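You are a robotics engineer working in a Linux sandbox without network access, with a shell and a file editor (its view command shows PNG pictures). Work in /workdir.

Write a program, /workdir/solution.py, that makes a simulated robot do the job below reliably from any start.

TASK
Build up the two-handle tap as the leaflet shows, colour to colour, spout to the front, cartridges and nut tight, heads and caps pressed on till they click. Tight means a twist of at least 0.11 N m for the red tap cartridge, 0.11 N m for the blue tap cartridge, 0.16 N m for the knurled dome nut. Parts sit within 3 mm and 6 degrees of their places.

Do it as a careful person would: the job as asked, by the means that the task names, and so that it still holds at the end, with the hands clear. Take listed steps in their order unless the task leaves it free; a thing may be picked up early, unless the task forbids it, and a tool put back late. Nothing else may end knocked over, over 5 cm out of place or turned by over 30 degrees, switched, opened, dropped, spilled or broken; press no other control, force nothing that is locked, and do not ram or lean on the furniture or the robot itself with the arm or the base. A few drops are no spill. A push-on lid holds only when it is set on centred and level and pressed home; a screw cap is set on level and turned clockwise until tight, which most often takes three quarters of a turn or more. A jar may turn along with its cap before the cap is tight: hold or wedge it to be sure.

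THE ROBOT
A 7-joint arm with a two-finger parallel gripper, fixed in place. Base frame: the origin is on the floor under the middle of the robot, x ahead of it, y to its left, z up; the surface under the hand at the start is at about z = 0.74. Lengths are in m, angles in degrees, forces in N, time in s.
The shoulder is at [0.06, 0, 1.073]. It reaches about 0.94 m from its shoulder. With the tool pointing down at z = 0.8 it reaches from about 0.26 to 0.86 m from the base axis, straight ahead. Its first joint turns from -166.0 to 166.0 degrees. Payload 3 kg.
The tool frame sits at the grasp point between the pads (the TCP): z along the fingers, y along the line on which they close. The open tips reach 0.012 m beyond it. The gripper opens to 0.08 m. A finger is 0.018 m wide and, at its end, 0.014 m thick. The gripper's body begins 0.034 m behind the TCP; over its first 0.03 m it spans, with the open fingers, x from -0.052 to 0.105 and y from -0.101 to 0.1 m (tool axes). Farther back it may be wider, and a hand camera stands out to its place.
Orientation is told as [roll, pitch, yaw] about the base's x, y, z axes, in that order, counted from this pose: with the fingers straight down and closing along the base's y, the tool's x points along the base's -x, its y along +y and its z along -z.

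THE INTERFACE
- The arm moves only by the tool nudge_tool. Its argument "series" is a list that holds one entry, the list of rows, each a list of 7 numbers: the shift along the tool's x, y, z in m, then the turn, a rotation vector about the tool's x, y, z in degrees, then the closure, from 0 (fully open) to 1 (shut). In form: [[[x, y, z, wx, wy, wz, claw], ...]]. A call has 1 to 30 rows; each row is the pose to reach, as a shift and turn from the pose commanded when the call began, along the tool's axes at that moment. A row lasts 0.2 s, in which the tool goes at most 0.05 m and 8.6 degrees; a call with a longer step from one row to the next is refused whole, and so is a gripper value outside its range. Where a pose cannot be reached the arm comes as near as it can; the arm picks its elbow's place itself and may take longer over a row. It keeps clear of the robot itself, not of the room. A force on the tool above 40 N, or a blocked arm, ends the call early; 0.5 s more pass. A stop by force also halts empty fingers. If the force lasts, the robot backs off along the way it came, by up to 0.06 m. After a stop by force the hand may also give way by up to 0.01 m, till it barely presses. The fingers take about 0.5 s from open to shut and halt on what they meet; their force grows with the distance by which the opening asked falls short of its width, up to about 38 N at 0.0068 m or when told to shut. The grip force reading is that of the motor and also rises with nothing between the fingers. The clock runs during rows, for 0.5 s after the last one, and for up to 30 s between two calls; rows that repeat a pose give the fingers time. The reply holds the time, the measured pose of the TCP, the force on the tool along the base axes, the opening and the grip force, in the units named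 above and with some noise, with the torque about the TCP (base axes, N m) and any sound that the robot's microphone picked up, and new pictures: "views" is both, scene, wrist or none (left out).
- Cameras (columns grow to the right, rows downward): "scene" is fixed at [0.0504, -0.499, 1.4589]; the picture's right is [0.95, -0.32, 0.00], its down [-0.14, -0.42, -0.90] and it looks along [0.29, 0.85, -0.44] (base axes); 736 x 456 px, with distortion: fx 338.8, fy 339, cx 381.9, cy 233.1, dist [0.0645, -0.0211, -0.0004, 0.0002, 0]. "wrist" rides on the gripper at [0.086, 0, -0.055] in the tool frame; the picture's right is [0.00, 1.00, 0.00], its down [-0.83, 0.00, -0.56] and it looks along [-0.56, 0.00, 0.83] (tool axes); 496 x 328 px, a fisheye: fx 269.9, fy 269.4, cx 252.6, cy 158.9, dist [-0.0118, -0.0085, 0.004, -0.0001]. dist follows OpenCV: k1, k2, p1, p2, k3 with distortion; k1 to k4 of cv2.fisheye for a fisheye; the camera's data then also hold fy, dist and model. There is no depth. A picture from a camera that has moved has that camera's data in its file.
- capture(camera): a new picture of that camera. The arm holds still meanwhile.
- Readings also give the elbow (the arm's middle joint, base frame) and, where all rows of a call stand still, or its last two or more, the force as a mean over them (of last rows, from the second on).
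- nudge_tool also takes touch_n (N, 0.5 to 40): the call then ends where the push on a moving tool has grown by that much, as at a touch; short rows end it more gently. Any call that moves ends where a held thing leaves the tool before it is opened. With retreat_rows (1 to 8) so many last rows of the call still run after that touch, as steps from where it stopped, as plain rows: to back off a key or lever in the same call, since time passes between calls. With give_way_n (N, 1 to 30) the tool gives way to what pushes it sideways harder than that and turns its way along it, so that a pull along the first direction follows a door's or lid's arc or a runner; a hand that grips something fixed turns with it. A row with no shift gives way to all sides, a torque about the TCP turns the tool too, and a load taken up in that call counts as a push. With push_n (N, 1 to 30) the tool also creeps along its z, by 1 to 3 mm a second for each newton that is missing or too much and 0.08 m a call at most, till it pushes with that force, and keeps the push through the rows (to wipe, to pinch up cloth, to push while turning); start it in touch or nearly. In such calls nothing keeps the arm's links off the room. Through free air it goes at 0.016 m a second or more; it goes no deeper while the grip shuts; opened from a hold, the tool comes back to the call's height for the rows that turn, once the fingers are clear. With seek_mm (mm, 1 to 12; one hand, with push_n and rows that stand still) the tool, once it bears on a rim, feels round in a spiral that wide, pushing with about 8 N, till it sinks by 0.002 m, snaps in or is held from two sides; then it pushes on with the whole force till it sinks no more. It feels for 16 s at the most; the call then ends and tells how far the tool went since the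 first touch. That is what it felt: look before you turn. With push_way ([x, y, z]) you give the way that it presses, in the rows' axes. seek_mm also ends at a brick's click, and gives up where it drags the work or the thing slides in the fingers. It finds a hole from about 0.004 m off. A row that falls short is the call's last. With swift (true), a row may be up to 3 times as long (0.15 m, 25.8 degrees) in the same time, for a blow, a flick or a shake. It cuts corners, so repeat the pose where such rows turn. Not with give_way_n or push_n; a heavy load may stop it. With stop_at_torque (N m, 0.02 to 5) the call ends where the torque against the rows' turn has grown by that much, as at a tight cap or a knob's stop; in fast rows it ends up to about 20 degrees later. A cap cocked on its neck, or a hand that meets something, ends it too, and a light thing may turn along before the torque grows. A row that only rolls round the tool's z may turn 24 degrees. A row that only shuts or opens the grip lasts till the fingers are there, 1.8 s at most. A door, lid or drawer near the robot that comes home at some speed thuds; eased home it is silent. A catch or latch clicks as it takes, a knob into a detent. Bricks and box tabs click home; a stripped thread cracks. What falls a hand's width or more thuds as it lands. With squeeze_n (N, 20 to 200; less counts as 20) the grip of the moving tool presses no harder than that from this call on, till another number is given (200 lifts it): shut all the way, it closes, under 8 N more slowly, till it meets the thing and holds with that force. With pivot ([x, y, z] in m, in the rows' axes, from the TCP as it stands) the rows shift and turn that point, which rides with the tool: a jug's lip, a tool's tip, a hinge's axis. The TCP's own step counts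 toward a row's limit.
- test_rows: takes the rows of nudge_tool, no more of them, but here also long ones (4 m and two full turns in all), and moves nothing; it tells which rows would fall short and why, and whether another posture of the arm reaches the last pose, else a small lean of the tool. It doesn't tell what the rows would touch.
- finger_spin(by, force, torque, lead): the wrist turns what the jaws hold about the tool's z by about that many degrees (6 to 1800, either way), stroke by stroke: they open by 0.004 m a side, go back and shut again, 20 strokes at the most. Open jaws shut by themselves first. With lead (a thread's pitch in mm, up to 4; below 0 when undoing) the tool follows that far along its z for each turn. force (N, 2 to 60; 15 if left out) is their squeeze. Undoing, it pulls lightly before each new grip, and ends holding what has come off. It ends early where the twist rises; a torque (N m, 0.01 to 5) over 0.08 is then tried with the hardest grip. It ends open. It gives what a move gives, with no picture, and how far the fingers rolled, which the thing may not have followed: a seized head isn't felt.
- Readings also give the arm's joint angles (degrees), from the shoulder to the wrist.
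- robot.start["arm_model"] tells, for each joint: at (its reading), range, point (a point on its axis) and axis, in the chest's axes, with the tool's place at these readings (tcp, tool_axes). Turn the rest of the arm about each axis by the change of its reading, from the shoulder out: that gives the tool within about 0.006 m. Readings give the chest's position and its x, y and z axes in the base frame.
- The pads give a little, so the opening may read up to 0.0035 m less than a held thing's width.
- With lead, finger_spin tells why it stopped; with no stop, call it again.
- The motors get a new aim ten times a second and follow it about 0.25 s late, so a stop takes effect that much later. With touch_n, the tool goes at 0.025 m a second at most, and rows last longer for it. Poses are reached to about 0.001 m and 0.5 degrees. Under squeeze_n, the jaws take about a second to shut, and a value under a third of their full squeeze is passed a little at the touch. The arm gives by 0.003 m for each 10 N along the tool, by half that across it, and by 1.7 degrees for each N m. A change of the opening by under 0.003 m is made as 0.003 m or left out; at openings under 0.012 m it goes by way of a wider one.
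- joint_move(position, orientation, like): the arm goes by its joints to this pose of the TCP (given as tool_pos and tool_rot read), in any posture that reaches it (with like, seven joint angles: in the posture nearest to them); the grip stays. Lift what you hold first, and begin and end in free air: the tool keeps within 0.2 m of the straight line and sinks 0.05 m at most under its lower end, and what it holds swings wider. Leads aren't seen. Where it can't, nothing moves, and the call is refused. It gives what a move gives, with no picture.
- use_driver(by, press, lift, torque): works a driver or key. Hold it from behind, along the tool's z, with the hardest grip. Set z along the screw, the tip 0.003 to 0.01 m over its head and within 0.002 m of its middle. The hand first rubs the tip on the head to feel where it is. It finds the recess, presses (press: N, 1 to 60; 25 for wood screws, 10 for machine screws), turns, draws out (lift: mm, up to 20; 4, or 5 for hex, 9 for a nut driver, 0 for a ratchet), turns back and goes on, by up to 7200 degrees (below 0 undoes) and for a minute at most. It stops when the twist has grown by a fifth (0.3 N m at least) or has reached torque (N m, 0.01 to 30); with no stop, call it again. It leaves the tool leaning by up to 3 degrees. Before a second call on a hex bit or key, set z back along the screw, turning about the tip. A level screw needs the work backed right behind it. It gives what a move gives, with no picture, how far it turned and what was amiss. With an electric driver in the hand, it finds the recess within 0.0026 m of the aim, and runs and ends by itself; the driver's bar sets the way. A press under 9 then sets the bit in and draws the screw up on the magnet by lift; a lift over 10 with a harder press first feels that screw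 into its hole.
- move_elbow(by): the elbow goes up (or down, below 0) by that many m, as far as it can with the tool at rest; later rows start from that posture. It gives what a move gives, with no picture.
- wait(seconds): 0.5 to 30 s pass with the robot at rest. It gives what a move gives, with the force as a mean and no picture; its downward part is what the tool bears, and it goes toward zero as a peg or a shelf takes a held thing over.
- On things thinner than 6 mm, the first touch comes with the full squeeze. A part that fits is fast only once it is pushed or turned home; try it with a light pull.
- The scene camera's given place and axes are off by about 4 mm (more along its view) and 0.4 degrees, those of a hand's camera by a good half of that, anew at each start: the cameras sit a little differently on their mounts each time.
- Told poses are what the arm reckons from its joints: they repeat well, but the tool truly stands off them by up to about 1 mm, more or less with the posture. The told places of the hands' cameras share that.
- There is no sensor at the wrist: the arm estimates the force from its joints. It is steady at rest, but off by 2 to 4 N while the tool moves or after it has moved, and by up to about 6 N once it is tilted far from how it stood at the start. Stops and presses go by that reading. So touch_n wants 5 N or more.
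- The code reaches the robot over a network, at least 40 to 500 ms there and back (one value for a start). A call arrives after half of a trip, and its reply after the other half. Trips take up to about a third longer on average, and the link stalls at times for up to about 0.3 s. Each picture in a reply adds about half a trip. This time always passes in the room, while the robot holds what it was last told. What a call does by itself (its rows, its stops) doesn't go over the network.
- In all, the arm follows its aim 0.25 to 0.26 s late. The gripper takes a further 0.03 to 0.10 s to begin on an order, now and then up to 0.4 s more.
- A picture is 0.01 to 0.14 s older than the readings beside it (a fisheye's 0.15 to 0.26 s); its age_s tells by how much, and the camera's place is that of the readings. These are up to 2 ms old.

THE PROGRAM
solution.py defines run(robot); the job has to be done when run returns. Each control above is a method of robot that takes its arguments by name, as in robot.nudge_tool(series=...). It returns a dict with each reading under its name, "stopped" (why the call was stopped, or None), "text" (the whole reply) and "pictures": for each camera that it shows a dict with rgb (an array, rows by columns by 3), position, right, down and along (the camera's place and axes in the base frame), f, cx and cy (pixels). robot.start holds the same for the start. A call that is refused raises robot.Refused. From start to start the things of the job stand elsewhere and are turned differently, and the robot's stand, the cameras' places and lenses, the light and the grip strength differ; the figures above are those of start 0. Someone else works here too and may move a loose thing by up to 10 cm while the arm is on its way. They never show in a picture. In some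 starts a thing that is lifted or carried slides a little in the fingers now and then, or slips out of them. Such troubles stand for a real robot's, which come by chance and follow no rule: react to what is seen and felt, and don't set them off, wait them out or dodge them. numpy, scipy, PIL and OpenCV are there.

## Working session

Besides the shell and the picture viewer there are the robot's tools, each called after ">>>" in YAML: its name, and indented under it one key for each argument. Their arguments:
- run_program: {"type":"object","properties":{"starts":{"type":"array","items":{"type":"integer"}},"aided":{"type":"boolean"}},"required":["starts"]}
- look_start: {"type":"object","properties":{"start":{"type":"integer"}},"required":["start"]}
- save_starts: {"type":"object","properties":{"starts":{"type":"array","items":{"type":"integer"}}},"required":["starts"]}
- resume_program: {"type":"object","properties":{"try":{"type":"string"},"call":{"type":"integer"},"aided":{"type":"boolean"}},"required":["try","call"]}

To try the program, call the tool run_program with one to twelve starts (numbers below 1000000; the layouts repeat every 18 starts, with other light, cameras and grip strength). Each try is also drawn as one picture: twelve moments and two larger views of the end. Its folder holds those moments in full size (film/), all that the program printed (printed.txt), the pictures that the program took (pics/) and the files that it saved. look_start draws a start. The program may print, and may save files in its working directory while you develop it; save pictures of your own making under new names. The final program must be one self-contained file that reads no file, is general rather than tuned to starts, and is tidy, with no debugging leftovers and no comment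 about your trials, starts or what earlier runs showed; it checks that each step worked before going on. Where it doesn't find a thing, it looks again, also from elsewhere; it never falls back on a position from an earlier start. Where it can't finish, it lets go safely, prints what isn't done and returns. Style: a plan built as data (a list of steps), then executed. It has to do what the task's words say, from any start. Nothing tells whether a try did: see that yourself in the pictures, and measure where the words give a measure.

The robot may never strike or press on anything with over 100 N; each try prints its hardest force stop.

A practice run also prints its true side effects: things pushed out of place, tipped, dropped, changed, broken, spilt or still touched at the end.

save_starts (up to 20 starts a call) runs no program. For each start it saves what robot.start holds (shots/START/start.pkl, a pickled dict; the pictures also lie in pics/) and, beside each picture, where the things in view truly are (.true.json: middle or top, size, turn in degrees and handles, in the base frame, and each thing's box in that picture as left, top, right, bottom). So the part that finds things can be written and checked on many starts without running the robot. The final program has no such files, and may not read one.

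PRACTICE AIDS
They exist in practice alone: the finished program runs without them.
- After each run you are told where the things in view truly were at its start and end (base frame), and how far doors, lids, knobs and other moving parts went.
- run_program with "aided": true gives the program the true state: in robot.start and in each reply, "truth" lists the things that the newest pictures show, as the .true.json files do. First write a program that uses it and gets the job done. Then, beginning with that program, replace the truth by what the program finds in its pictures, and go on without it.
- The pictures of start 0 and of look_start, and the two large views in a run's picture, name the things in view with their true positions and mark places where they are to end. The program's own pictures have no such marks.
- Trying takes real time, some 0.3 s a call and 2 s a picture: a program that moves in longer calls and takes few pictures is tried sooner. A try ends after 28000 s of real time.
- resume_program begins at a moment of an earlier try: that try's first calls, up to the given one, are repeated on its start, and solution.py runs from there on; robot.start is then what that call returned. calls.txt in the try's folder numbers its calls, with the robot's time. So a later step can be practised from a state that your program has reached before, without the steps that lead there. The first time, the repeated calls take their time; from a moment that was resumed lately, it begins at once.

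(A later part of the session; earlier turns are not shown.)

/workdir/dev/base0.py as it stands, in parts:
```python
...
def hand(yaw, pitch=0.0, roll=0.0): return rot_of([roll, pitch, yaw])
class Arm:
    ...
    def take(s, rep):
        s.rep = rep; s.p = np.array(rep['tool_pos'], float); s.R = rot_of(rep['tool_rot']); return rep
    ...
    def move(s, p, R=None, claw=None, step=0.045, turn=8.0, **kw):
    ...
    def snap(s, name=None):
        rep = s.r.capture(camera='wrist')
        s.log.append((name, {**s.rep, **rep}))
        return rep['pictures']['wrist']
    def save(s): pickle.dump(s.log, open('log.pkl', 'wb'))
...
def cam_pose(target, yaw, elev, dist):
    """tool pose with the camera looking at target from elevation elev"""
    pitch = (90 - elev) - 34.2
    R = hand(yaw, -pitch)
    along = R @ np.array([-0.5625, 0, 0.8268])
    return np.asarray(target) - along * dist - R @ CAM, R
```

>>> run_program:
  starts: [8]
  aided: true

```text
start 8: the program ran to its end; ended at 26 s after 27 calls; force stops 0; side effects: none; picture: runs/004_start8/film.png
truly, at the start (base frame, m): base ring middle [0.079, 0.733, 0.744], turned -56.0 degrees; valve shroud middle [0.164, 0.55, 0.756], turned 46.0 degrees; base ring middle [0.027, 0.535, 0.744], turned -117.0 degrees; valve shroud middle [0.021, 0.446, 0.756], turned -106.0 degrees; glide ring middle [0.137, 0.466, 0.742], turned -24.0 degrees; glide ring middle [0.343, 0.552, 0.742], turned -6.0 degrees; swivel spout middle [0.632, 0.515, 0.767], turned 1.0 degrees; red tap cartridge middle [0.104, 0.64, 0.77], turned 0.0 degrees; red tap head middle [0.304, 0.445, 0.754], turned 0.0 degrees; red index cap middle [0.265, 0.534, 0.747], turned -33.0 degrees; blue tap cartridge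 middle [0.044, 0.64, 0.77], turned 0.0 degrees; blue tap head middle [0.232, 0.405, 0.754], turned -1.0 degrees; blue index cap middle [0.35, 0.502, 0.747], turned -5.0 degrees; knurled dome nut middle [0.419, 0.48, 0.752], turned -16.0 degrees; valve block middle [0.074, 0.64, 0.748], turned 0.0 degrees; green teat cover middle [-0.05, 0.42, 0.762], turned 0.0 degrees
truly, at the end (base frame, m): base ring middle [0.079, 0.733, 0.744], turned -56.0 degrees; valve shroud middle [0.164, 0.55, 0.756], turned 46.0 degrees; base ring middle [0.027, 0.535, 0.744], turned -117.0 degrees; valve shroud middle [0.021, 0.446, 0.756], turned -106.0 degrees; glide ring middle [0.137, 0.466, 0.742], turned -24.0 degrees; glide ring middle [0.343, 0.552, 0.742], turned -6.0 degrees; swivel spout middle [0.632, 0.515, 0.767], turned 1.0 degrees; red tap cartridge middle [0.104, 0.64, 0.77], turned 0.0 degrees; red tap head middle [0.304, 0.445, 0.754], turned 0.0 degrees; red index cap middle [0.265, 0.534, 0.747], turned -33.0 degrees; blue tap cartridge middle [0.044, 0.64, 0.77], turned 0.0 degrees; blue tap head middle [0.232, 0.405, 0.754], turned -1.0 degrees; blue index cap middle [0.35, 0.502, 0.747], turned -5.0 degrees; knurled dome nut middle [0.419, 0.48, 0.752], turned -16.0 degrees; spout rest middle [0.569, 0.521, 0.763], turned -6.0 degrees; tap leaflet middle [0.385, 0.788, 0.873], turned 2.0 degrees
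{'stopped': None, 'text': 'taken', 'time': 3.0, 'tool_pos': [0.3004, 0.4502, 1.0498], 'tool_rot': [0.1, -0.1, 90.0], 'wrist_force': [0.6, -1.1, 0.0], 'wrist_torque': [-0.17, 0.1, -0.1], 'gripper_width': 0.0799, 'gripper_force': 0.0, 'joint angles': [66.8, -5.0, -4.9, 127.7, -0.3, 57.2, -27.9], 'elbow': [0.088, 0.0468, 1.395], "joints allow a turn about the tool's z of": [140.0, -180.0], 'chest position': [-0.0, -0.0, 1.073], 'chest axes': [[1.0, 0.0, 0.0], [0.0, 1.0, 0.0], [0.0, 0.0, 1.0]], 'taken': ''}
[0.27       0.67603752 0.89375703] [ 6.36110936e-15 -2.08000000e+01  9.00000000e+01]
[0.27       0.72603752 1.00375703] [ 6.36110936e-15 -2.08000000e+01  9.00000000e+01]
[0.385      0.67603752 0.89375703] [ 6.36110936e-15 -2.08000000e+01  9.00000000e+01]
[0.385      0.72603752 1.00375703] [ 6.36110936e-15 -2.08000000e+01  9.00000000e+01]
[0.5        0.67603752 0.89375703] [ 6.36110936e-15 -2.08000000e+01  9.00000000e+01]
[0.5        0.72603752 1.00375703] [ 6.36110936e-15 -2.08000000e+01  9.00000000e+01]
```

```bash
cd /workdir; ls runs/004_start8 runs/004_start8/pics runs/004_start8/film; cat runs/004_start8/calls.txt | head; cat > dev/mont.py <<'EOF'
import sys, cv2, numpy as np
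def mont(files, out, cols=3, scale=1.0, rot=False):
    ims=[]
    for f in files:
        im=cv2.imread(f) if isinstance(f,str) else f
        if rot: im=im[::-1,::-1].copy()
        im=cv2.resize(im,None,fx=scale,fy=scale,interpolation=cv2.INTER_CUBIC)
        if isinstance(f,str): cv2.putText(im,f.split('/')[-1][:3],(3,18),0,0.6,(0,255,255),2)
        ims.append(im)
    h=max(i.shape[0] for i in ims); w=max(i.shape[1] for i in ims)
    ims=[cv2.copyMakeBorder(i,0,h-i.shape[0],0,w-i.shape[1],0) for i in ims]
    while len(ims)%cols: ims.append(np.zeros_like(ims[0]))
    cv2.imwrite(out,np.vstack([np.hstack(ims[j:j+cols]) for j in range(0,len(ims),cols)]))
if __name__=='__main__':
    mont(sys.argv[5:],sys.argv[1],int(sys.argv[2]),float(sys.argv[3]),bool(int(sys.argv[4])))
EOF
python3 dev/mont.py dev/m.png 3 1.2 1 $(ls runs/004_start8/pics/*wrist.png | sed -n '3,8p' | awk '{a[NR]=$0} END{print a[2],a[4],a[6],a[1],a[3],a[5]}')
```

```text
runs/004_start8:
calls.txt
film
film.png
log.pkl
pics
printed.txt
solution.py

runs/004_start8/film:
00_0s.png
01_0s.png
02_5s.png
03_5s.png
04_12s.png
05_12s.png
06_18s.png
07_18s.png
08_23s.png
09_23s.png
10_26s.png
11_26s.png

runs/004_start8/pics:
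000_scene.json
000_scene.png
000_wrist.json
000_wrist.png
002_wrist.json
002_wrist.png
005_wrist.json
005_wrist.png
007_wrist.json
007_wrist.png
009_wrist.json
009_wrist.png
011_wrist.json
011_wrist.png
014_wrist.json
014_wrist.png
016_wrist.json
016_wrist.png
020_wrist.json
020_wrist.png
022_wrist.json
022_wrist.png
024_wrist.json
024_wrist.png
026_wrist.json
026_wrist.png
029_wrist.json
029_wrist.png
031_wrist.json
031_wrist.png
1 3.0 s nudge_tool
2 3.1 s capture
3 5.1 s nudge_tool
4 5.2 s capture
5 6.5 s nudge_tool
6 6.6 s capture
7 8.1 s nudge_tool
8 8.2 s capture
9 9.5 s nudge_tool
10 9.6 s capture
```

View /workdir/dev/m.png

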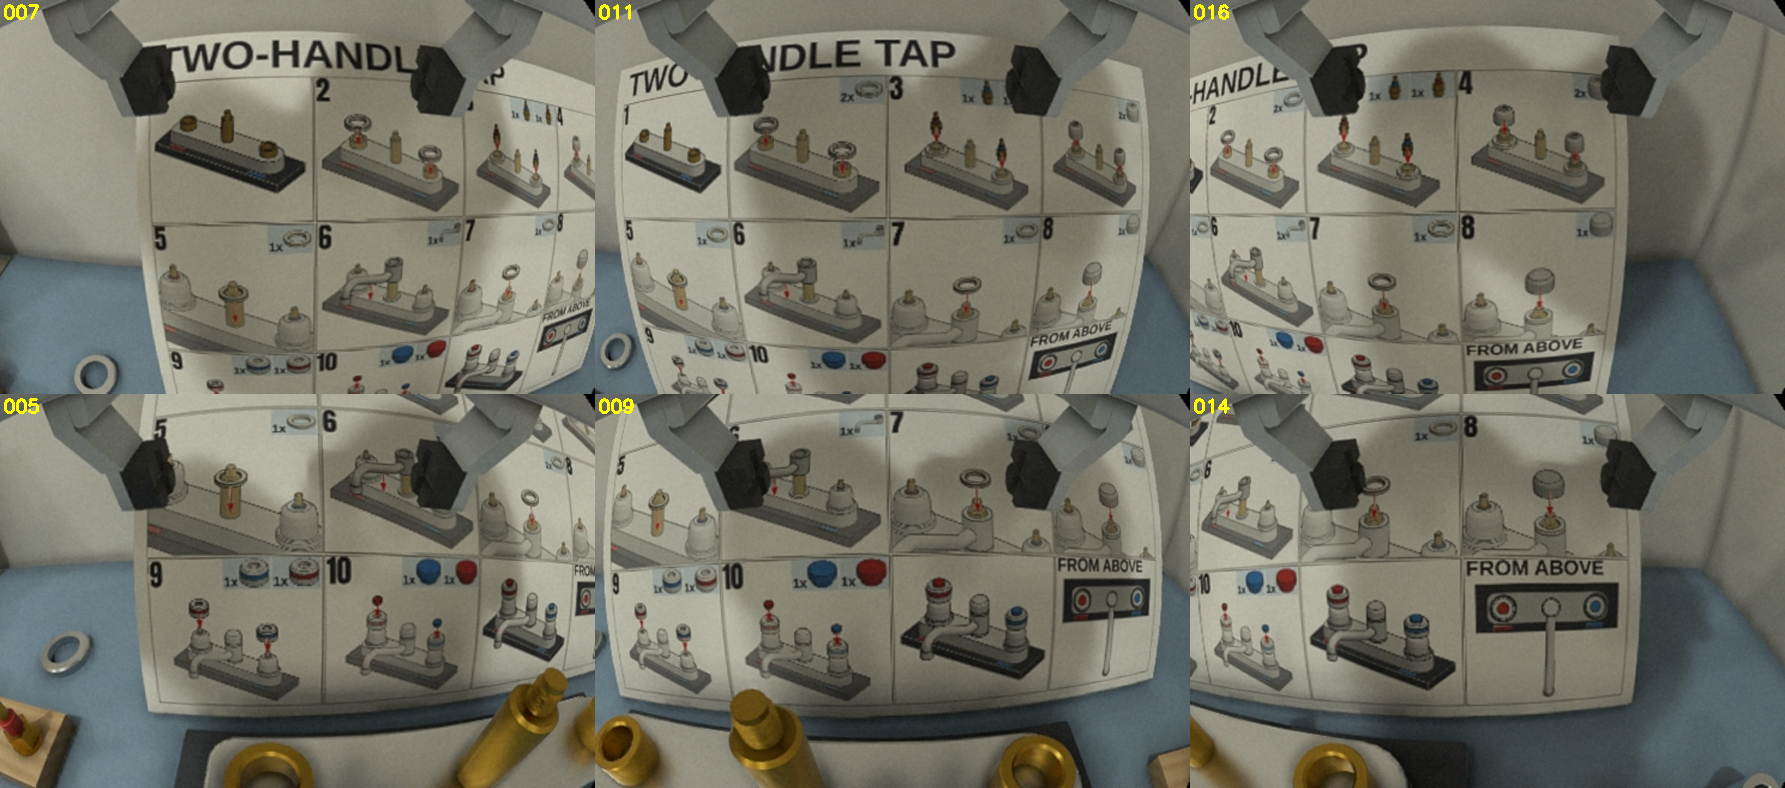

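```bash
cd /workdir; python3 dev/mont.py dev/m.png 3 1.3 1 runs/004_start8/pics/0{20,22,24,26,29,31}_wrist.png
```

```text
(no output)
```

View /workdir/dev/m.png

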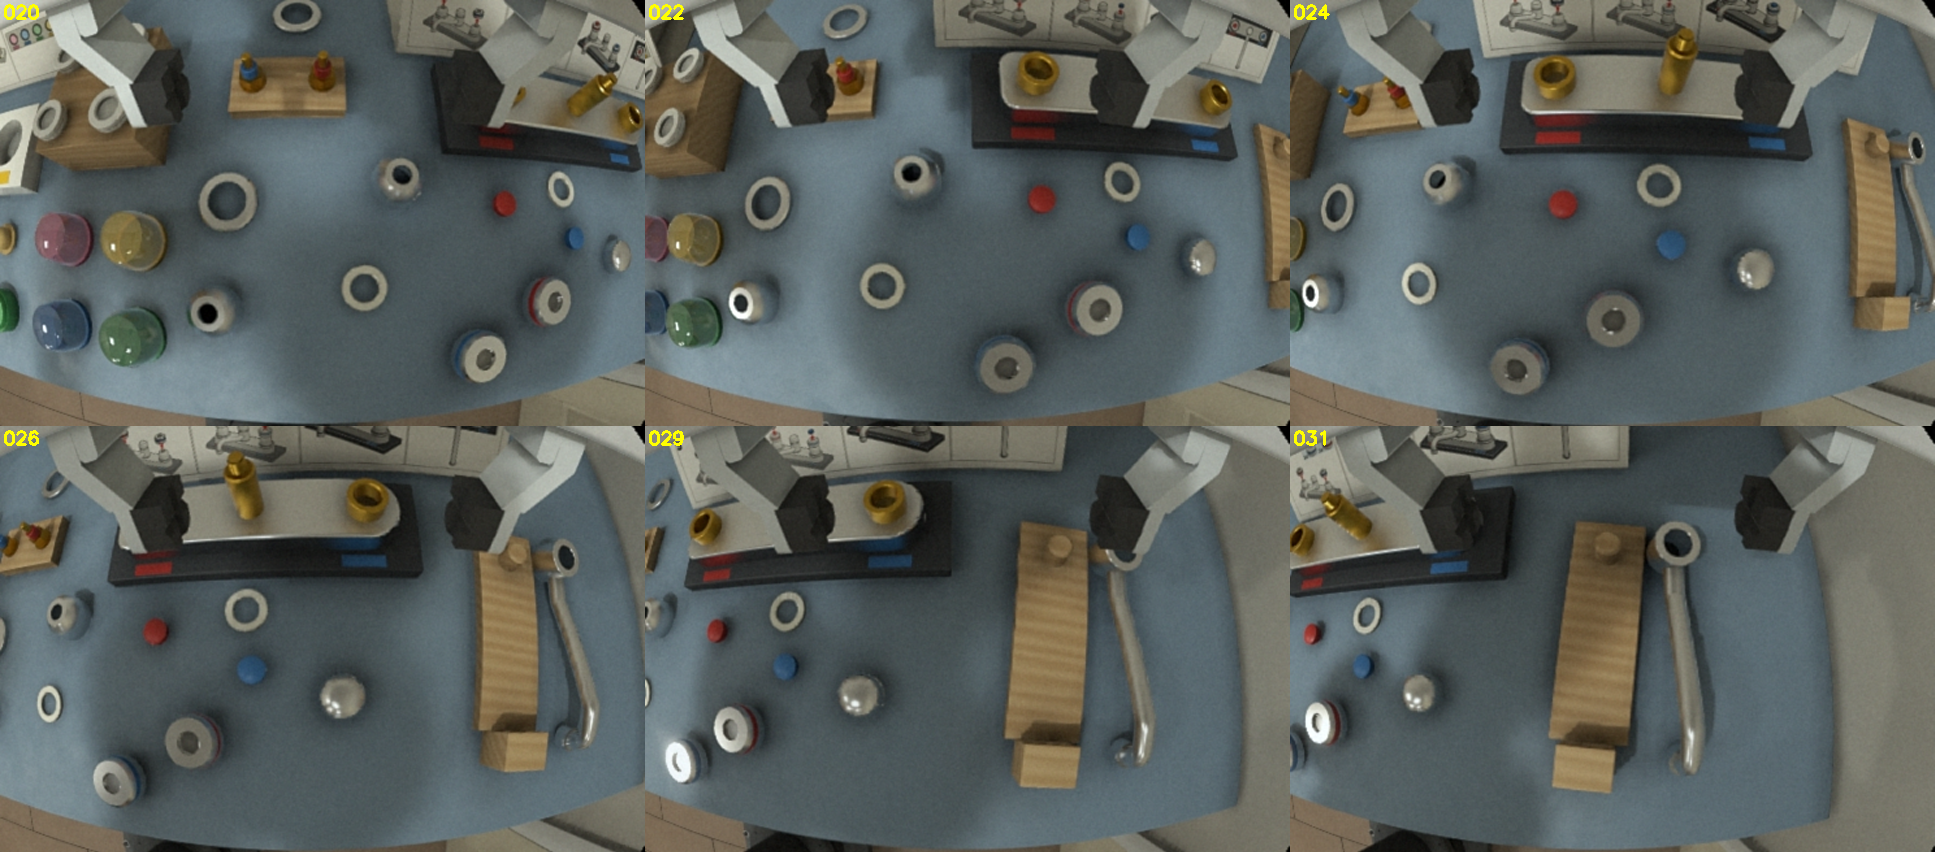

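View /workdir/runs/004_start8/film.png

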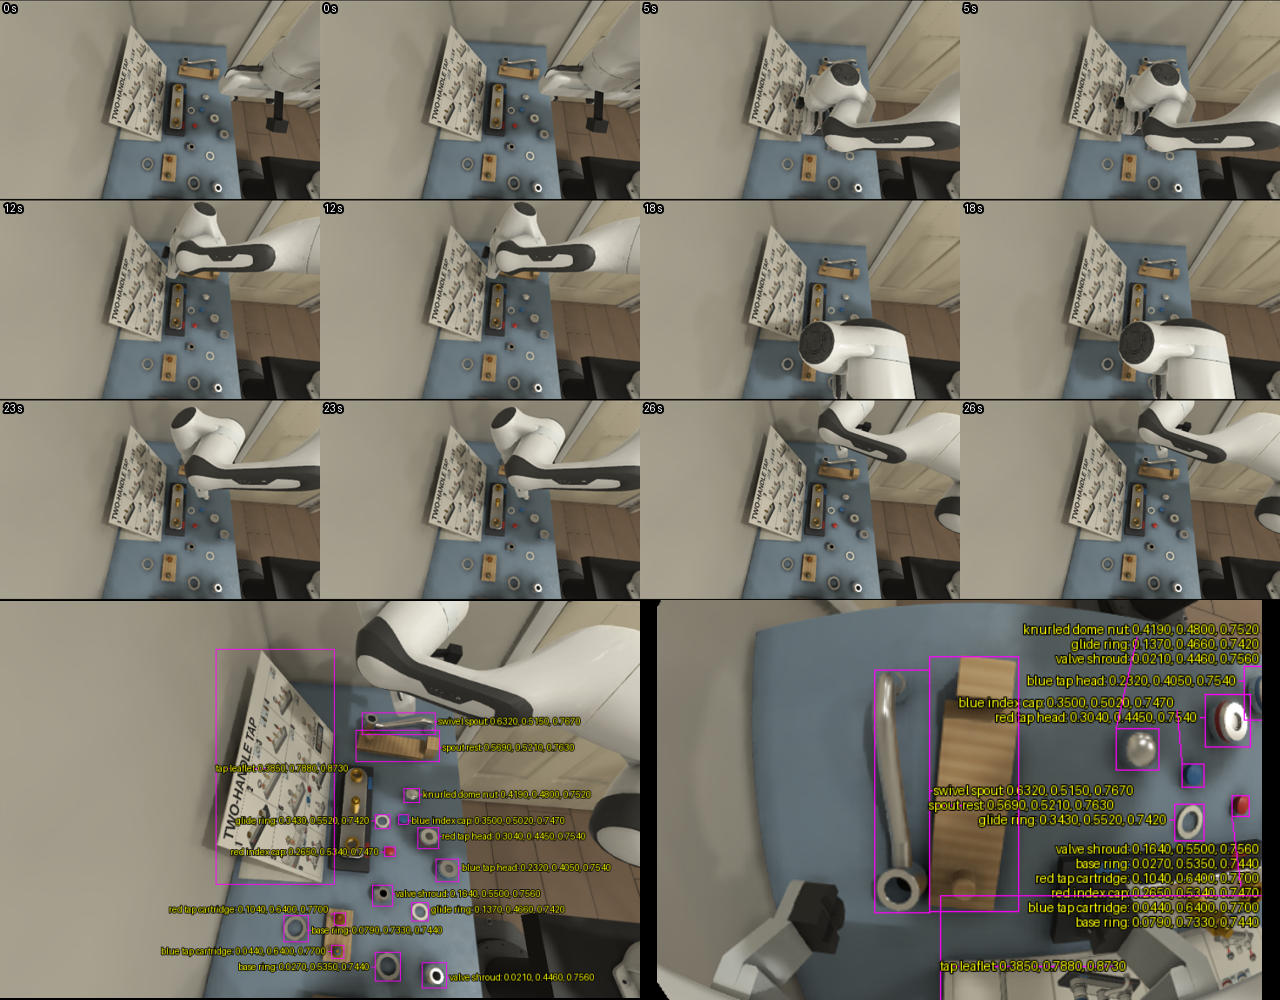

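```bash
cd /workdir; cat dev/base0.py > solution.py; cat >> solution.py <<'EOF'
def run(robot):
    a = Arm(robot)
    a.move([0.3,0.45,1.0], hand(90))
    T = {}
    for t in robot.start['truth']: T.setdefault(t['name'], []).append(np.array(t['centre']))
    def look(name, tgt, yaw, el, d):
        p,R = cam_pose(tgt, yaw, el, d)
        a.move([a.p[0],a.p[1],max(a.p[2],0.88)])
        a.move([p[0],p[1],max(p[2],0.88)],R)
        a.move(p,R); a.snap(name)
    look('boss',[0.27,0.63,0.78],90,25,0.13)
    look('post',[0.37,0.63,0.81],90,10,0.14)
    look('boss',[0.47,0.63,0.78],90,25,0.13)
    look('tap',[0.37,0.63,0.79],90,15,0.22)
    look('boss',[0.27,0.63,0.78],90,70,0.13)
    look('post',[0.37,0.63,0.83],90,70,0.13)
    look('boss',[0.47,0.63,0.78],90,70,0.13)
    for n,i in (('red tap cartridge',0),('valve shroud',0),('red tap head',0),('red index cap',0),('knurled dome nut',0),('glide ring',0),('base ring',1)):
        look(n,T[n][i],90,28,0.13)
        look(n,T[n][i],90,80,0.125)
    look('spout',[0.632,0.515,0.767],0,30,0.24)
    look('spout',[0.632,0.59,0.767],0,35,0.14)
    look('spout',[0.632,0.44,0.767],0,35,0.14)
    look('spout',[0.632,0.59,0.77],60,75,0.14)
    a.save()
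EOF
```

```text
(no output)
```

>>> run_program:
  starts: [8]
  aided: true

```text
start 8: the program ran to its end; ended at 114 s after 101 calls; force stops 1, the hardest at 52 N; side effects: none; picture: runs/005_start8/film.png
truly, at the start (base frame, m): base ring middle [0.079, 0.733, 0.744], turned -56.0 degrees; valve shroud middle [0.164, 0.55, 0.756], turned 46.0 degrees; base ring middle [0.027, 0.535, 0.744], turned -117.0 degrees; valve shroud middle [0.021, 0.446, 0.756], turned -106.0 degrees; glide ring middle [0.137, 0.466, 0.742], turned -24.0 degrees; glide ring middle [0.343, 0.552, 0.742], turned -6.0 degrees; swivel spout middle [0.632, 0.515, 0.767], turned 1.0 degrees; red tap cartridge middle [0.104, 0.64, 0.77], turned 0.0 degrees; red tap head middle [0.304, 0.445, 0.754], turned 0.0 degrees; red index cap middle [0.265, 0.534, 0.747], turned -33.0 degrees; blue tap cartridge middle [0.044, 0.64, 0.77], turned 0.0 degrees; blue tap head middle [0.232, 0.405, 0.754], turned -1.0 degrees; blue index cap middle [0.35, 0.502, 0.747], turned -5.0 degrees; knurled dome nut middle [0.419, 0.48, 0.752], turned -16.0 degrees; valve block middle [0.074, 0.64, 0.748], turned 0.0 degrees; green teat cover middle [-0.05, 0.42, 0.762], turned 0.0 degrees
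truly, at the end (base frame, m): base ring middle [0.079, 0.733, 0.744], turned -56.0 degrees; valve shroud middle [0.164, 0.55, 0.756], turned 46.0 degrees; base ring middle [0.027, 0.535, 0.744], turned -117.0 degrees; valve shroud middle [0.021, 0.446, 0.756], turned -106.0 degrees; glide ring middle [0.137, 0.466, 0.742], turned -24.0 degrees; glide ring middle [0.343, 0.552, 0.742], turned -6.0 degrees; swivel spout middle [0.632, 0.515, 0.767], turned 1.0 degrees; red tap cartridge middle [0.104, 0.64, 0.77], turned 0.0 degrees; red tap head middle [0.304, 0.445, 0.754], turned 0.0 degrees; red index cap middle [0.265, 0.534, 0.747], turned -33.0 degrees; blue tap cartridge middle [0.044, 0.64, 0.77], turned 0.0 degrees; blue tap head middle [0.232, 0.405, 0.754], turned -1.0 degrees; blue index cap middle [0.35, 0.502, 0.747], turned -5.0 degrees; knurled dome nut middle [0.419, 0.48, 0.752], turned -16.0 degrees; spout rest middle [0.569, 0.521, 0.763], turned -6.0 degrees; tap leaflet middle [0.385, 0.788, 0.873], turned 2.0 degrees
STOP stopped in row 3: the force on the tool passed its limit at 52 N (the readings are from after the stop); the commanded pose is now the measured one
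```

```bash
cd /workdir; F=($(ls runs/005_start8/pics/*wrist.png)); echo ${#F[@]}; python3 dev/mont.py dev/m.png 3 1.3 1 ${F[@]:1:9}; python3 dev/mont.py dev/m2.png 4 1.0 1 ${F[@]:10:16}; python3 - <<'EOF'
import pickle
L=pickle.load(open('runs/005_start8/log.pkl','rb'))
for n,r in L: print(n,r['time'],r['tool_pos'],r['tool_rot'],r['wrist_force'],[t['name'] for t in r['truth']][15:])
EOF
```

```text
26
boss 6.7 [0.2693, 0.6147, 0.8322] [0.2, -31.1, 89.9] [0.5, -1.7, 0.8] ['valve block']
post 10.0 [0.37, 0.5906, 0.8577] [0.0, -46.0, 90.1] [1.2, -3.1, 2.1] ['spout rest']
boss 13.3 [0.4703, 0.6144, 0.8317] [-0.3, -30.6, 90.0] [0.6, -2.0, 0.2] ['tap leaflet']
tap 16.8 [0.3693, 0.5184, 0.8616] [0.0, -40.8, 90.4] [0.1, -2.4, 0.8] ['tap leaflet']
boss 21.0 [0.2703, 0.6555, 0.8276] [0.1, 14.1, 90.2] [0.6, 0.6, 0.3] ['valve block']
post 24.8 [0.3707, 0.6542, 0.8778] [0.1, 14.2, 90.1] [2.0, -0.4, -0.9] ['spout rest']
boss 27.9 [0.4499, 0.6535, 0.8711] [0.1, 14.2, 90.1] [1.0, -0.2, -1.3] ['spout rest']
red tap cartridge 33.4 [0.1046, 0.6283, 0.8233] [-0.2, -27.8, 90.0] [0.7, -0.7, 1.2] ['vent tube']
red tap cartridge 38.4 [0.1042, 0.6735, 0.8082] [-0.3, 24.3, 90.0] [1.7, 2.9, -1.3] ['vent tube']
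valve shroud 42.7 [0.1634, 0.5363, 0.808] [0.2, -27.8, 89.6] [1.4, -0.1, 1.8] ['yellow teat cover']
valve shroud 47.2 [0.1633, 0.5846, 0.793] [0.0, 24.3, 89.9] [1.6, 1.1, 0.2] ['yellow teat cover']
red tap head 51.6 [0.3029, 0.4324, 0.8058] [0.0, -27.9, 90.1] [0.9, -0.8, 0.4] ['valve block']
red tap head 55.9 [0.3038, 0.4795, 0.7913] [0.0, 24.4, 90.2] [0.3, 2.1, -0.3] ['valve block']
red index cap 60.2 [0.2644, 0.522, 0.7999] [-0.1, -27.7, 90.1] [0.0, -0.9, -0.2] ['tap leaflet']
red index cap 64.7 [0.2656, 0.5685, 0.7852] [-0.3, 24.1, 89.6] [1.2, 1.9, 0.0] ['tap leaflet']
knurled dome nut 69.9 [0.4197, 0.467, 0.8043] [0.1, -27.9, 90.0] [0.5, -2.5, 1.1] ['tap leaflet']
knurled dome nut 75.2 [0.4187, 0.5146, 0.7898] [0.3, 24.0, 90.3] [1.6, 0.7, 0.1] ['tap leaflet']
glide ring 80.5 [0.1364, 0.4539, 0.7945] [0.2, -27.9, 89.8] [-0.1, -2.0, 2.5] ['yellow teat cover']
glide ring 86.0 [0.1368, 0.501, 0.7789] [-0.1, 24.2, 90.0] [0.9, 2.2, -0.4] ['yellow teat cover']
base ring 90.4 [0.0268, 0.5232, 0.7959] [-0.1, -27.9, 90.2] [1.7, -0.8, 2.3] ['vent tube']
base ring 95.4 [0.0262, 0.5693, 0.7927] [0.2, 24.4, 90.1] [0.2, 2.6, 2.2] ['valve block']
spout 101.4 [0.526, 0.5142, 0.8749] [0.3, -26.0, 0.0] [-0.5, 0.9, -0.6] ['tap leaflet']
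spout 105.5 [0.6177, 0.5901, 0.8281] [0.0, -20.8, -0.2] [0.3, -0.6, -0.5] ['tap leaflet']
spout 109.2 [0.6171, 0.4405, 0.8276] [0.0, -21.0, -0.3] [1.3, 0.3, -0.6] ['tap leaflet']
spout 113.4 [0.6328, 0.5444, 0.8792] [-5.2, 3.9, 36.5] [0.1, 0.2, -1.4] ['tap leaflet']
```

View /workdir/dev/m.png

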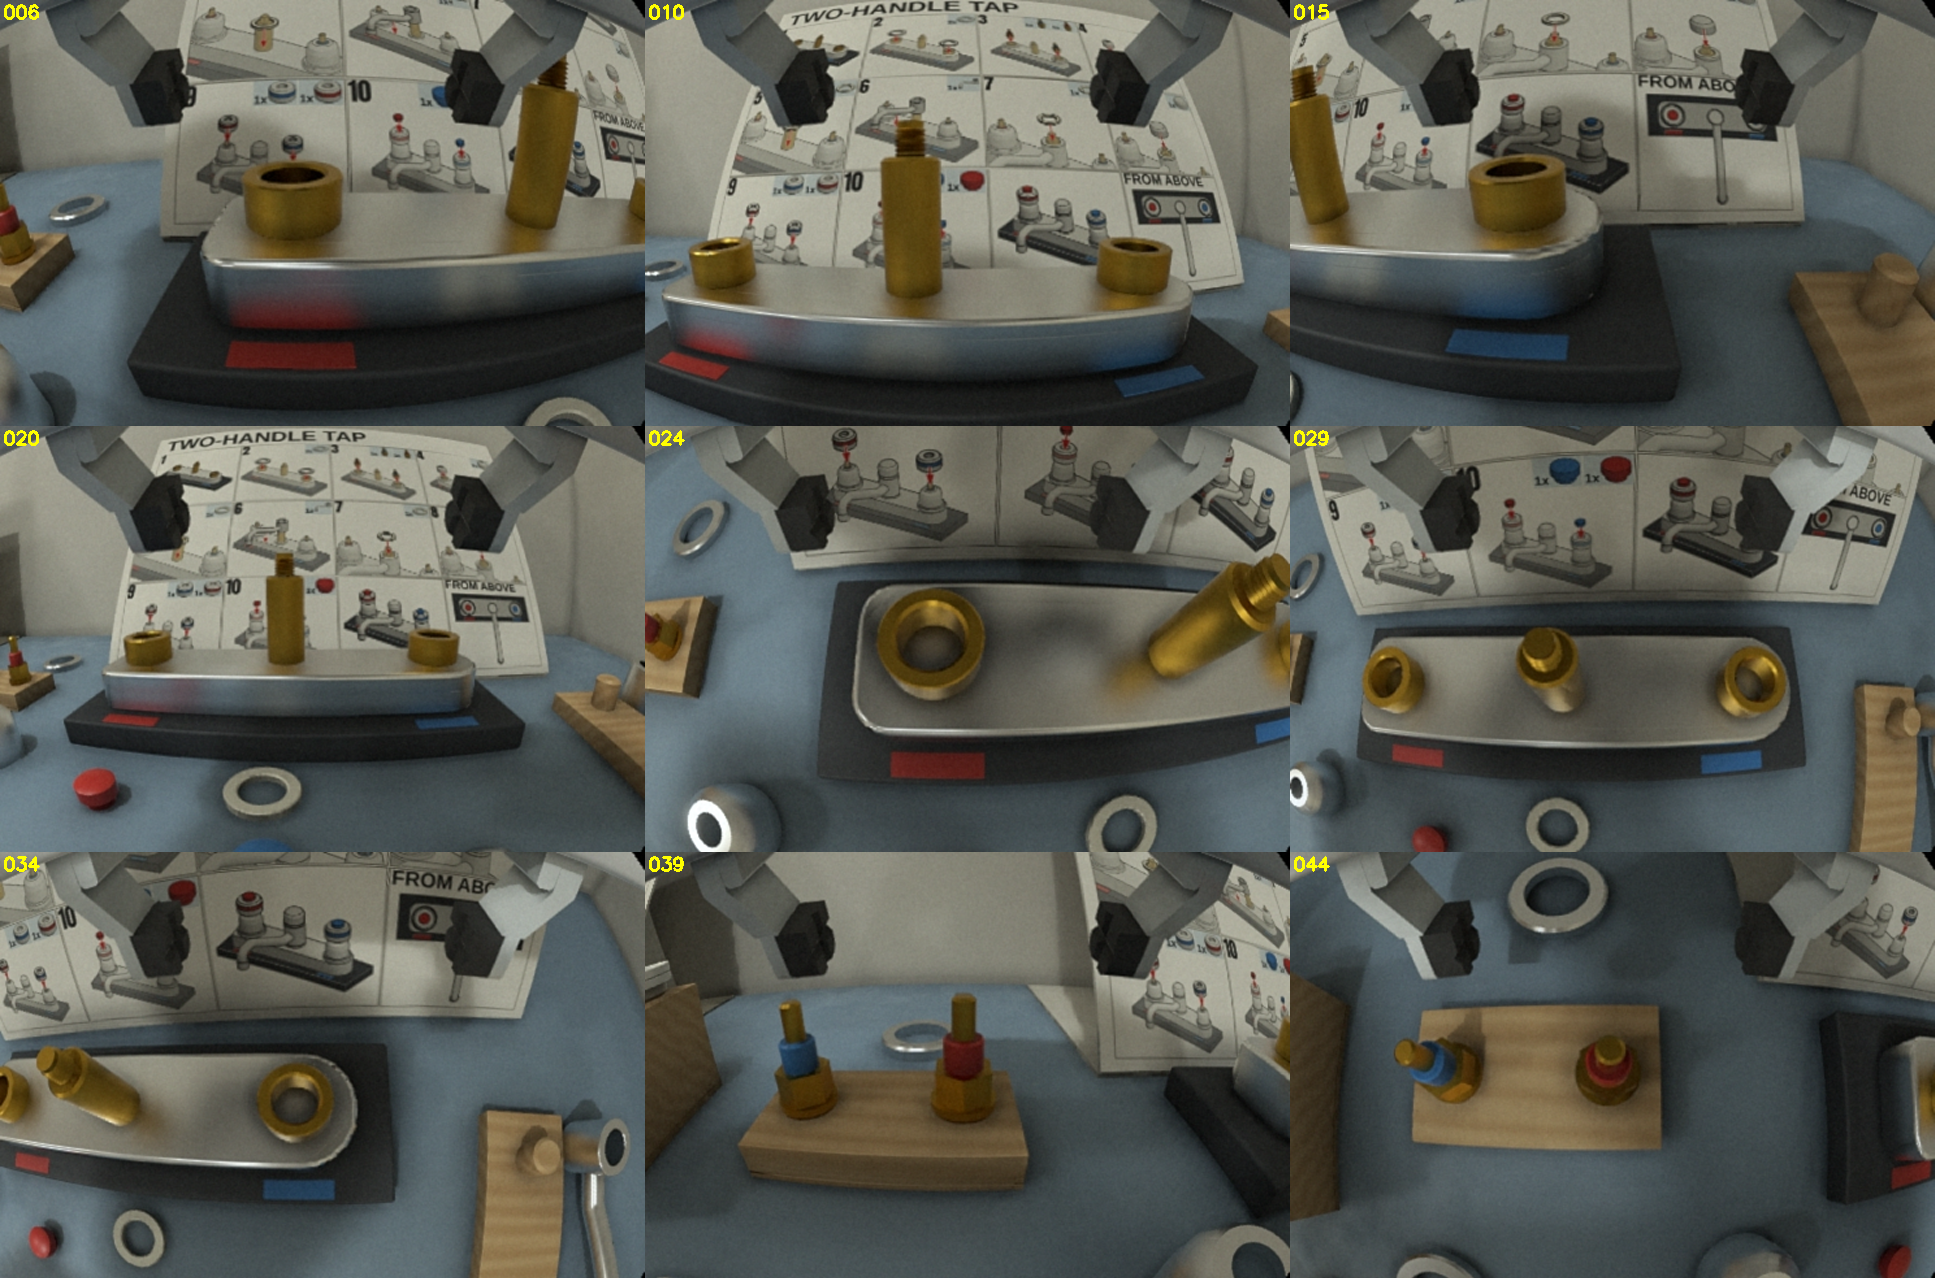

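View /workdir/dev/m2.png

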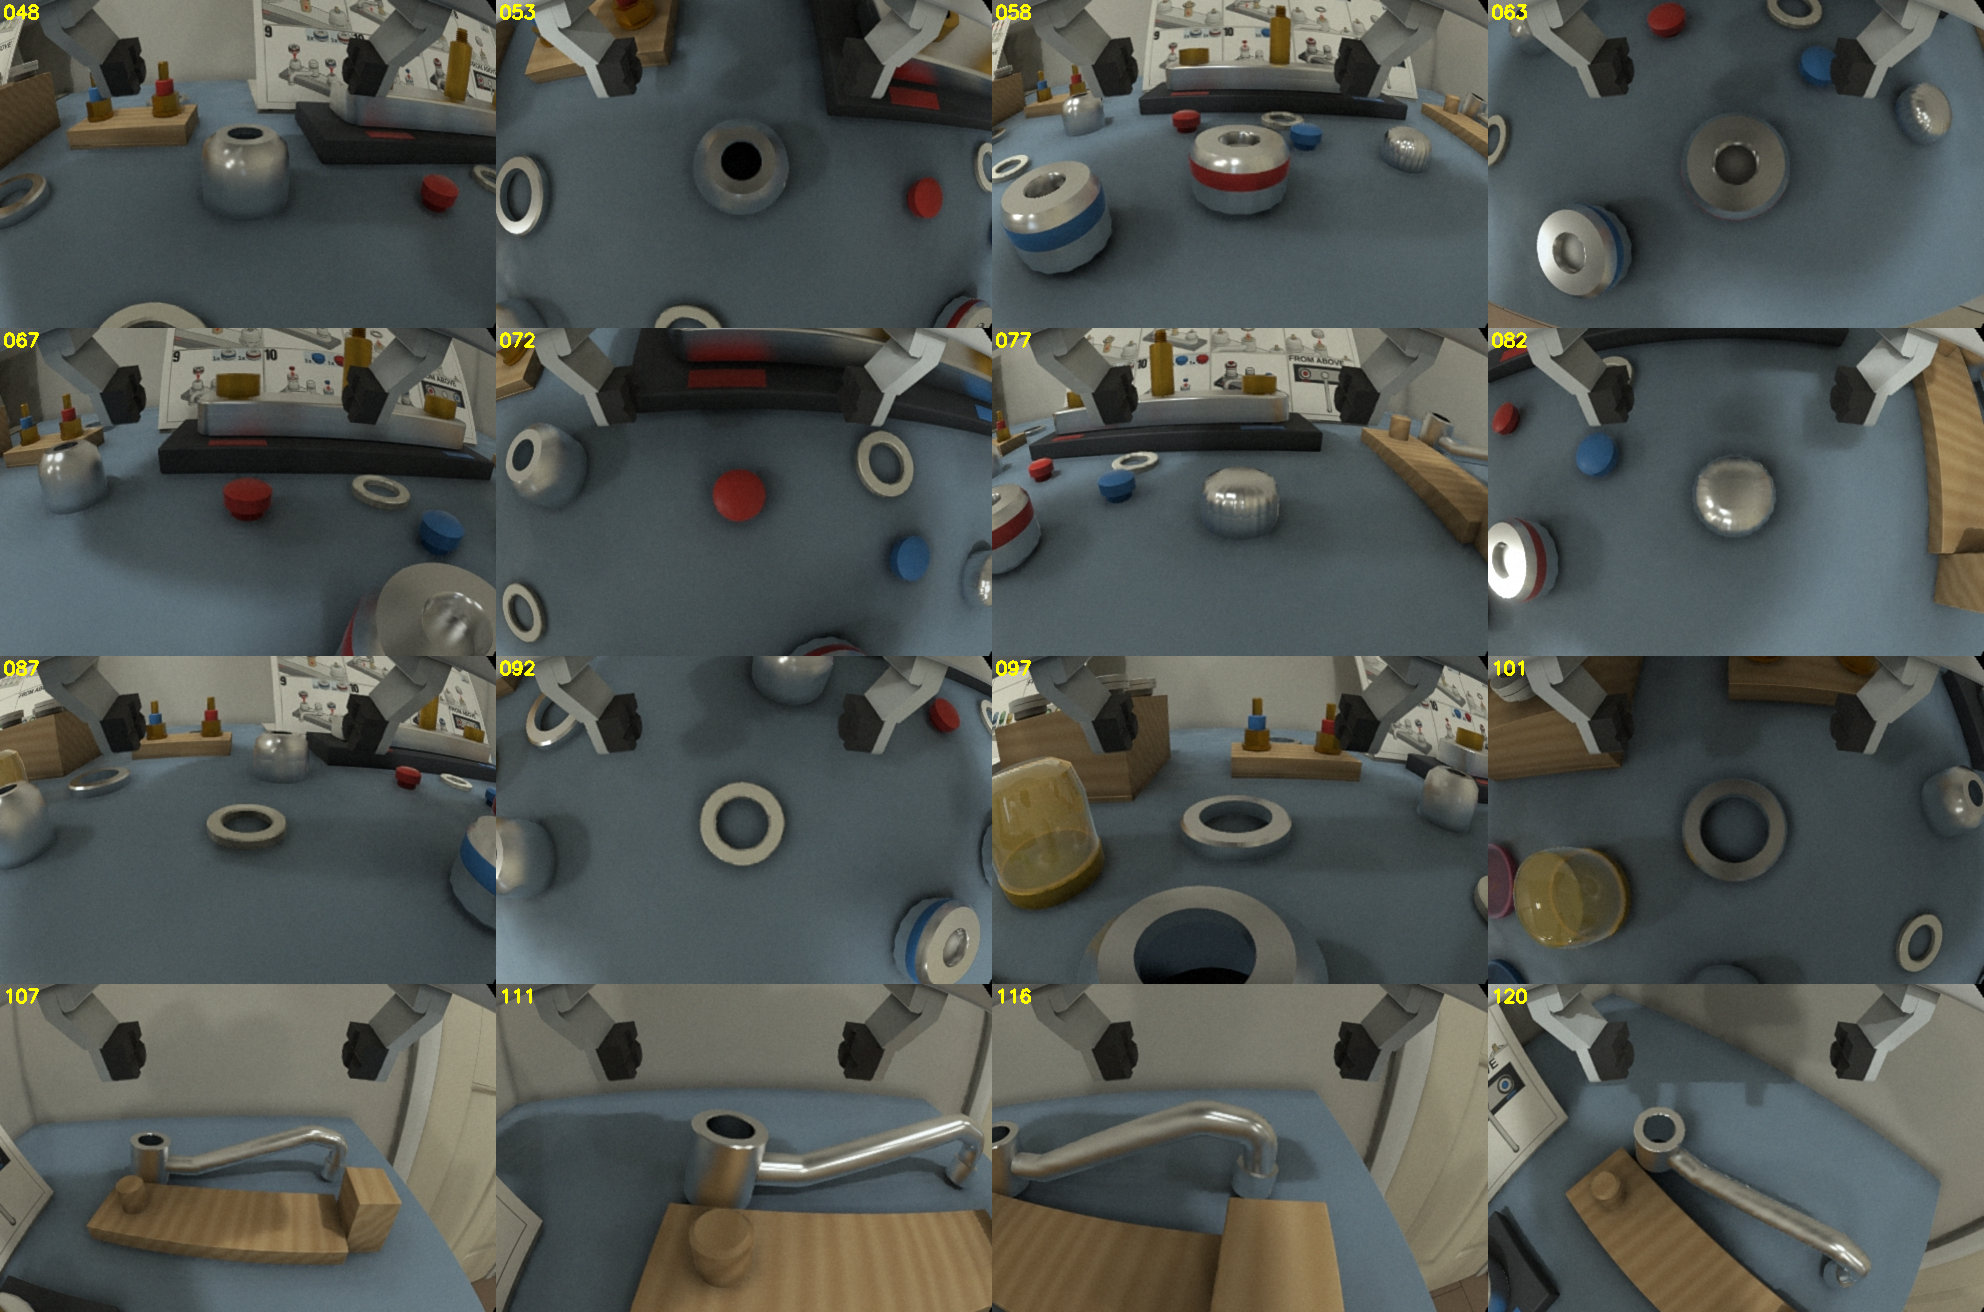

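```bash
cd /workdir; cat > dev/vis0.py <<'EOF'
import numpy as np, cv2, pickle
from scipy.spatial.transform import Rotation as Rot
class View:
    def __init__(s, pic, corr=np.zeros(6)):
        s.pic=pic; s.rgb=pic['rgb']
        A=np.array([pic['right'],pic['down'],pic['along']],float).T
        u,_,vt=np.linalg.svd(A); s.A0=u@vt; s.c0=np.array(pic['position'],float)
        s.f=np.array([pic['f'],pic['fy']]); s.pp=np.array([pic['cx'],pic['cy']]); s.k=np.array(pic['dist'],float)
        s.set(corr)
    def set(s,corr):
        s.c=s.c0+s.A0@corr[:3]; s.A=s.A0@Rot.from_rotvec(corr[3:6]).as_matrix(); return s
    def project(s,P):
        q=(np.asarray(P)-s.c)@s.A
        r=np.hypot(q[...,0],q[...,1])+1e-12; t=np.arctan2(r,q[...,2]); t2=t*t; k=s.k
        td=t*(1+t2*(k[0]+t2*(k[1]+t2*(k[2]+t2*k[3]))))
        return q[...,:2]*(td/r)[...,None]*s.f+s.pp
    def ray(s,px):
        m=(np.asarray(px,float)-s.pp)/s.f; td=np.linalg.norm(m,axis=-1)+1e-12; t=td.copy(); k=s.k
        for _ in range(6):
            t2=t*t; t=td/(1+t2*(k[0]+t2*(k[1]+t2*(k[2]+t2*k[3]))))
        d=np.concatenate([m*(np.sin(t)/td)[...,None],np.cos(t)[...,None]],-1)
        return d@s.A.T
    def on_z(s,px,z):
        d=s.ray(px); return s.c+d*((z-s.c[2])/d[...,2])[...,None]
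    def plane(s,o,ex,ey,w,h,res):
        xs=(np.arange(int(w/res))+.5)*res-w/2; ys=h/2-(np.arange(int(h/res))+.5)*res
        P=np.asarray(o)+xs[None,:,None]*np.asarray(ex)+ys[:,None,None]*np.asarray(ey)
        px=s.project(P).astype(np.float32)
        return cv2.remap(s.rgb,px[...,0],px[...,1],cv2.INTER_CUBIC)
EOF
cat > dev/ba0.py <<'EOF'
import sys; sys.path.insert(0,'dev')
from vis0 import *
from scipy.optimize import least_squares
L=pickle.load(open(sys.argv[1],'rb'))
V=[View(r['pictures']['wrist']) for n,r in L]
sift=cv2.SIFT_create(contrastThreshold=0.02)
F=[]
for v in V:
    g=cv2.resize(cv2.cvtColor(v.rgb,cv2.COLOR_RGB2GRAY),None,fx=2,fy=2,interpolation=cv2.INTER_CUBIC)
    kp,d=sift.detectAndCompute(g,None)
    px=(np.array([k.pt for k in kp])-0.25+0.5)/2-0.5
    F.append((px,d))
M=[]
bf=cv2.BFMatcher()
def tri(a,b,pa,pb):
    da,db=a.ray(pa),b.ray(pb); w=b.c-a.c
    n=np.cross(da,db); nn=np.sum(n*n,1)
    ta=np.sum(np.cross(w,db)*n,1)/nn; tb=np.sum(np.cross(w,da)*n,1)/nn
    gap=n@w/np.sqrt(nn)
    return a.c+da*ta[:,None],gap/np.hypot(ta,tb)*270,ta,tb
for i in range(len(V)):
    for j in range(i):
        if np.linalg.norm(V[i].c-V[j].c)<0.02: continue
        m=[x for x,y in bf.knnMatch(F[i][1],F[j][1],k=2) if x.distance<0.7*y.distance]
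        if len(m)<8: continue
        pa=F[i][0][[x.queryIdx for x in m]]; pb=F[j][0][[x.trainIdx for x in m]]
        P,e,ta,tb=tri(V[i],V[j],pa,pb)
        ok=(abs(e)<5)&(ta>0.05)&(ta<0.6)&(tb>0.05)&(np.linalg.norm(pa-pb,axis=1)>4)&(P[:,1]>0.68)
        if ok.sum()>8: M.append((i,j,pa[ok],pb[ok]))
print(len(M),sum(len(m[2]) for m in M))
def res(x):
    for v in V: v.set(x)
    return np.concatenate([tri(V[i],V[j],a,b)[1] for i,j,a,b in M])
print(np.median(abs(res(np.zeros(6)))))
r=least_squares(res,np.zeros(6),loss='cauchy',f_scale=0.3,x_scale=1e-3)
print(r.x[:3]*1e3,np.degrees(r.x[3:]),np.median(abs(r.fun)))
C=np.linalg.inv(r.jac.T@r.jac)*0.3**2; print(np.sqrt(np.diag(C))*1e3)
np.save('dev/corr.npy',r.x)
EOF
python3 dev/ba0.py runs/005_start8/log.pkl; python3 dev/ba0.py runs/004_start8/log.pkl;  python3 dev/ba0.py runs/005_start8/log.pkl >/dev/null
```

```text
55 1918
1.1510961831319446
[119.11997437   0.55542652   7.35117806] [-0.2140907  -0.2443379   0.40536855] 0.6295159251067566
[17.34239259  0.15187809  0.10574376  0.54060224  0.47751427  0.36034696]
53 1775
0.9183205919787948
[21.63061158  0.32463296  5.45276906] [-0.42322128 -0.23658597  0.36707511] 0.5749453814927921
[4.03907858 0.69067923 0.23795917 0.42957436 0.34107428 0.20198473]
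```

```bash
cd /workdir; cat dev/base0.py > solution.py; cat >> solution.py <<'EOF'
def run(robot):
    a = Arm(robot)
    a.move([0.3,0.45,1.0], hand(90))
    def look(name, p, R):
        a.move(p,R); a.take(robot.wait(seconds=0.6)); a.snap(name)
    c=np.array([0.37,0.63,0.79])
    for yaw,pitch,d in ((90,0,.2),(50,0,.2),(20,0,.2),(130,0,.2),(160,0,.2),(90,0,.3),(50,0,.3),(130,0,.3),(90,15,.2),(90,-20,.2),(60,-20,.22),(120,-20,.22),(60,15,.2),(120,15,.2),(90,0,.2)):
        p,R=cam_pose(c,yaw,55.8+pitch,d)
        print(p)
        look('tap',p,R)
    a.snap('again')
    a.move(a.p+[0.04,0,0]); a.snap('quick'); a.take(robot.wait(seconds=1)); a.snap('late')
    for claw in (0.25,0.5,0.75,1.0):
        a.move(a.p,claw=claw); a.take(robot.wait(seconds=0.6)); a.snap('claw'); print(a.rep['gripper_width'],a.rep['gripper_force'])
    a.move([0.25,0.55,1.0],claw=0)
    for yaw in (0,45,90,135,180):
        a.move([0.25,0.55,1.0],hand(yaw))
        a.log.append(('scene',{**a.rep,**robot.capture(camera='scene')}))
    a.save()
EOF
```

```text
(no output)
```

>>> run_program:
  starts: [8]

```text
start 8: the program ran to its end; ended at 79 s after 74 calls; force stops 0; side effects: none; picture: runs/006_start8/film.png
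truly, at the start (base frame, m): base ring middle [0.079, 0.733, 0.744], turned -56.0 degrees; valve shroud middle [0.164, 0.55, 0.756], turned 46.0 degrees; base ring middle [0.027, 0.535, 0.744], turned -117.0 degrees; valve shroud middle [0.021, 0.446, 0.756], turned -106.0 degrees; glide ring middle [0.137, 0.466, 0.742], turned -24.0 degrees; glide ring middle [0.343, 0.552, 0.742], turned -6.0 degrees; swivel spout middle [0.632, 0.515, 0.767], turned 1.0 degrees; red tap cartridge middle [0.104, 0.64, 0.77], turned 0.0 degrees; red tap head middle [0.304, 0.445, 0.754], turned 0.0 degrees; red index cap middle [0.265, 0.534, 0.747], turned -33.0 degrees; blue tap cartridge middle [0.044, 0.64, 0.77], turned 0.0 degrees; blue tap head middle [0.232, 0.405, 0.754], turned -1.0 degrees; blue index cap middle [0.35, 0.502, 0.747], turned -5.0 degrees; knurled dome nut middle [0.419, 0.48, 0.752], turned -16.0 degrees; valve block middle [0.074, 0.64, 0.748], turned 0.0 degrees; green teat cover middle [-0.05, 0.42, 0.762], turned 0.0 degrees
truly, at the end (base frame, m): base ring middle [0.079, 0.733, 0.744], turned -56.0 degrees; valve shroud middle [0.164, 0.55, 0.756], turned 46.0 degrees; base ring middle [0.027, 0.535, 0.744], turned -117.0 degrees; valve shroud middle [0.021, 0.446, 0.756], turned -106.0 degrees; glide ring middle [0.137, 0.466, 0.742], turned -24.0 degrees; glide ring middle [0.343, 0.552, 0.742], turned -6.0 degrees; swivel spout middle [0.632, 0.515, 0.767], turned 1.0 degrees; red tap cartridge middle [0.104, 0.64, 0.77], turned 0.0 degrees; red tap head middle [0.304, 0.445, 0.754], turned 0.0 degrees; red index cap middle [0.265, 0.534, 0.747], turned -33.0 degrees; blue tap cartridge middle [0.044, 0.64, 0.77], turned 0.0 degrees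; blue tap head middle [0.232, 0.405, 0.754], turned -1.0 degrees; blue index cap middle [0.35, 0.502, 0.747], turned -5.0 degrees; knurled dome nut middle [0.419, 0.48, 0.752], turned -16.0 degrees; valve block middle [0.074, 0.64, 0.748], turned 0.0 degrees; tap leaflet middle [0.385, 0.788, 0.873], turned 2.0 degrees
[0.37    0.6035  0.90036]
[0.35296613 0.60969982 0.90036   ]
[0.34509815 0.62093647 0.90036   ]
[0.38703387 0.60969982 0.90036   ]
[0.39490185 0.62093647 0.90036   ]
[0.37    0.54725 0.98304]
[0.31680933 0.56660982 0.98304   ]
[0.42319067 0.56660982 0.98304   ]
[0.37       0.63296624 0.90345828]
[0.37       0.5673528  0.88464094]
[0.33056281 0.56169278 0.89633197]
[0.40943719 0.56169278 0.89633197]
[0.37148312 0.63256884 0.90345828]
[0.36851688 0.63256884 0.90345828]
[0.37    0.6035  0.90036]
0.0599 0.2
0.04 0.0
0.02 0.0
0.0 23.1
```

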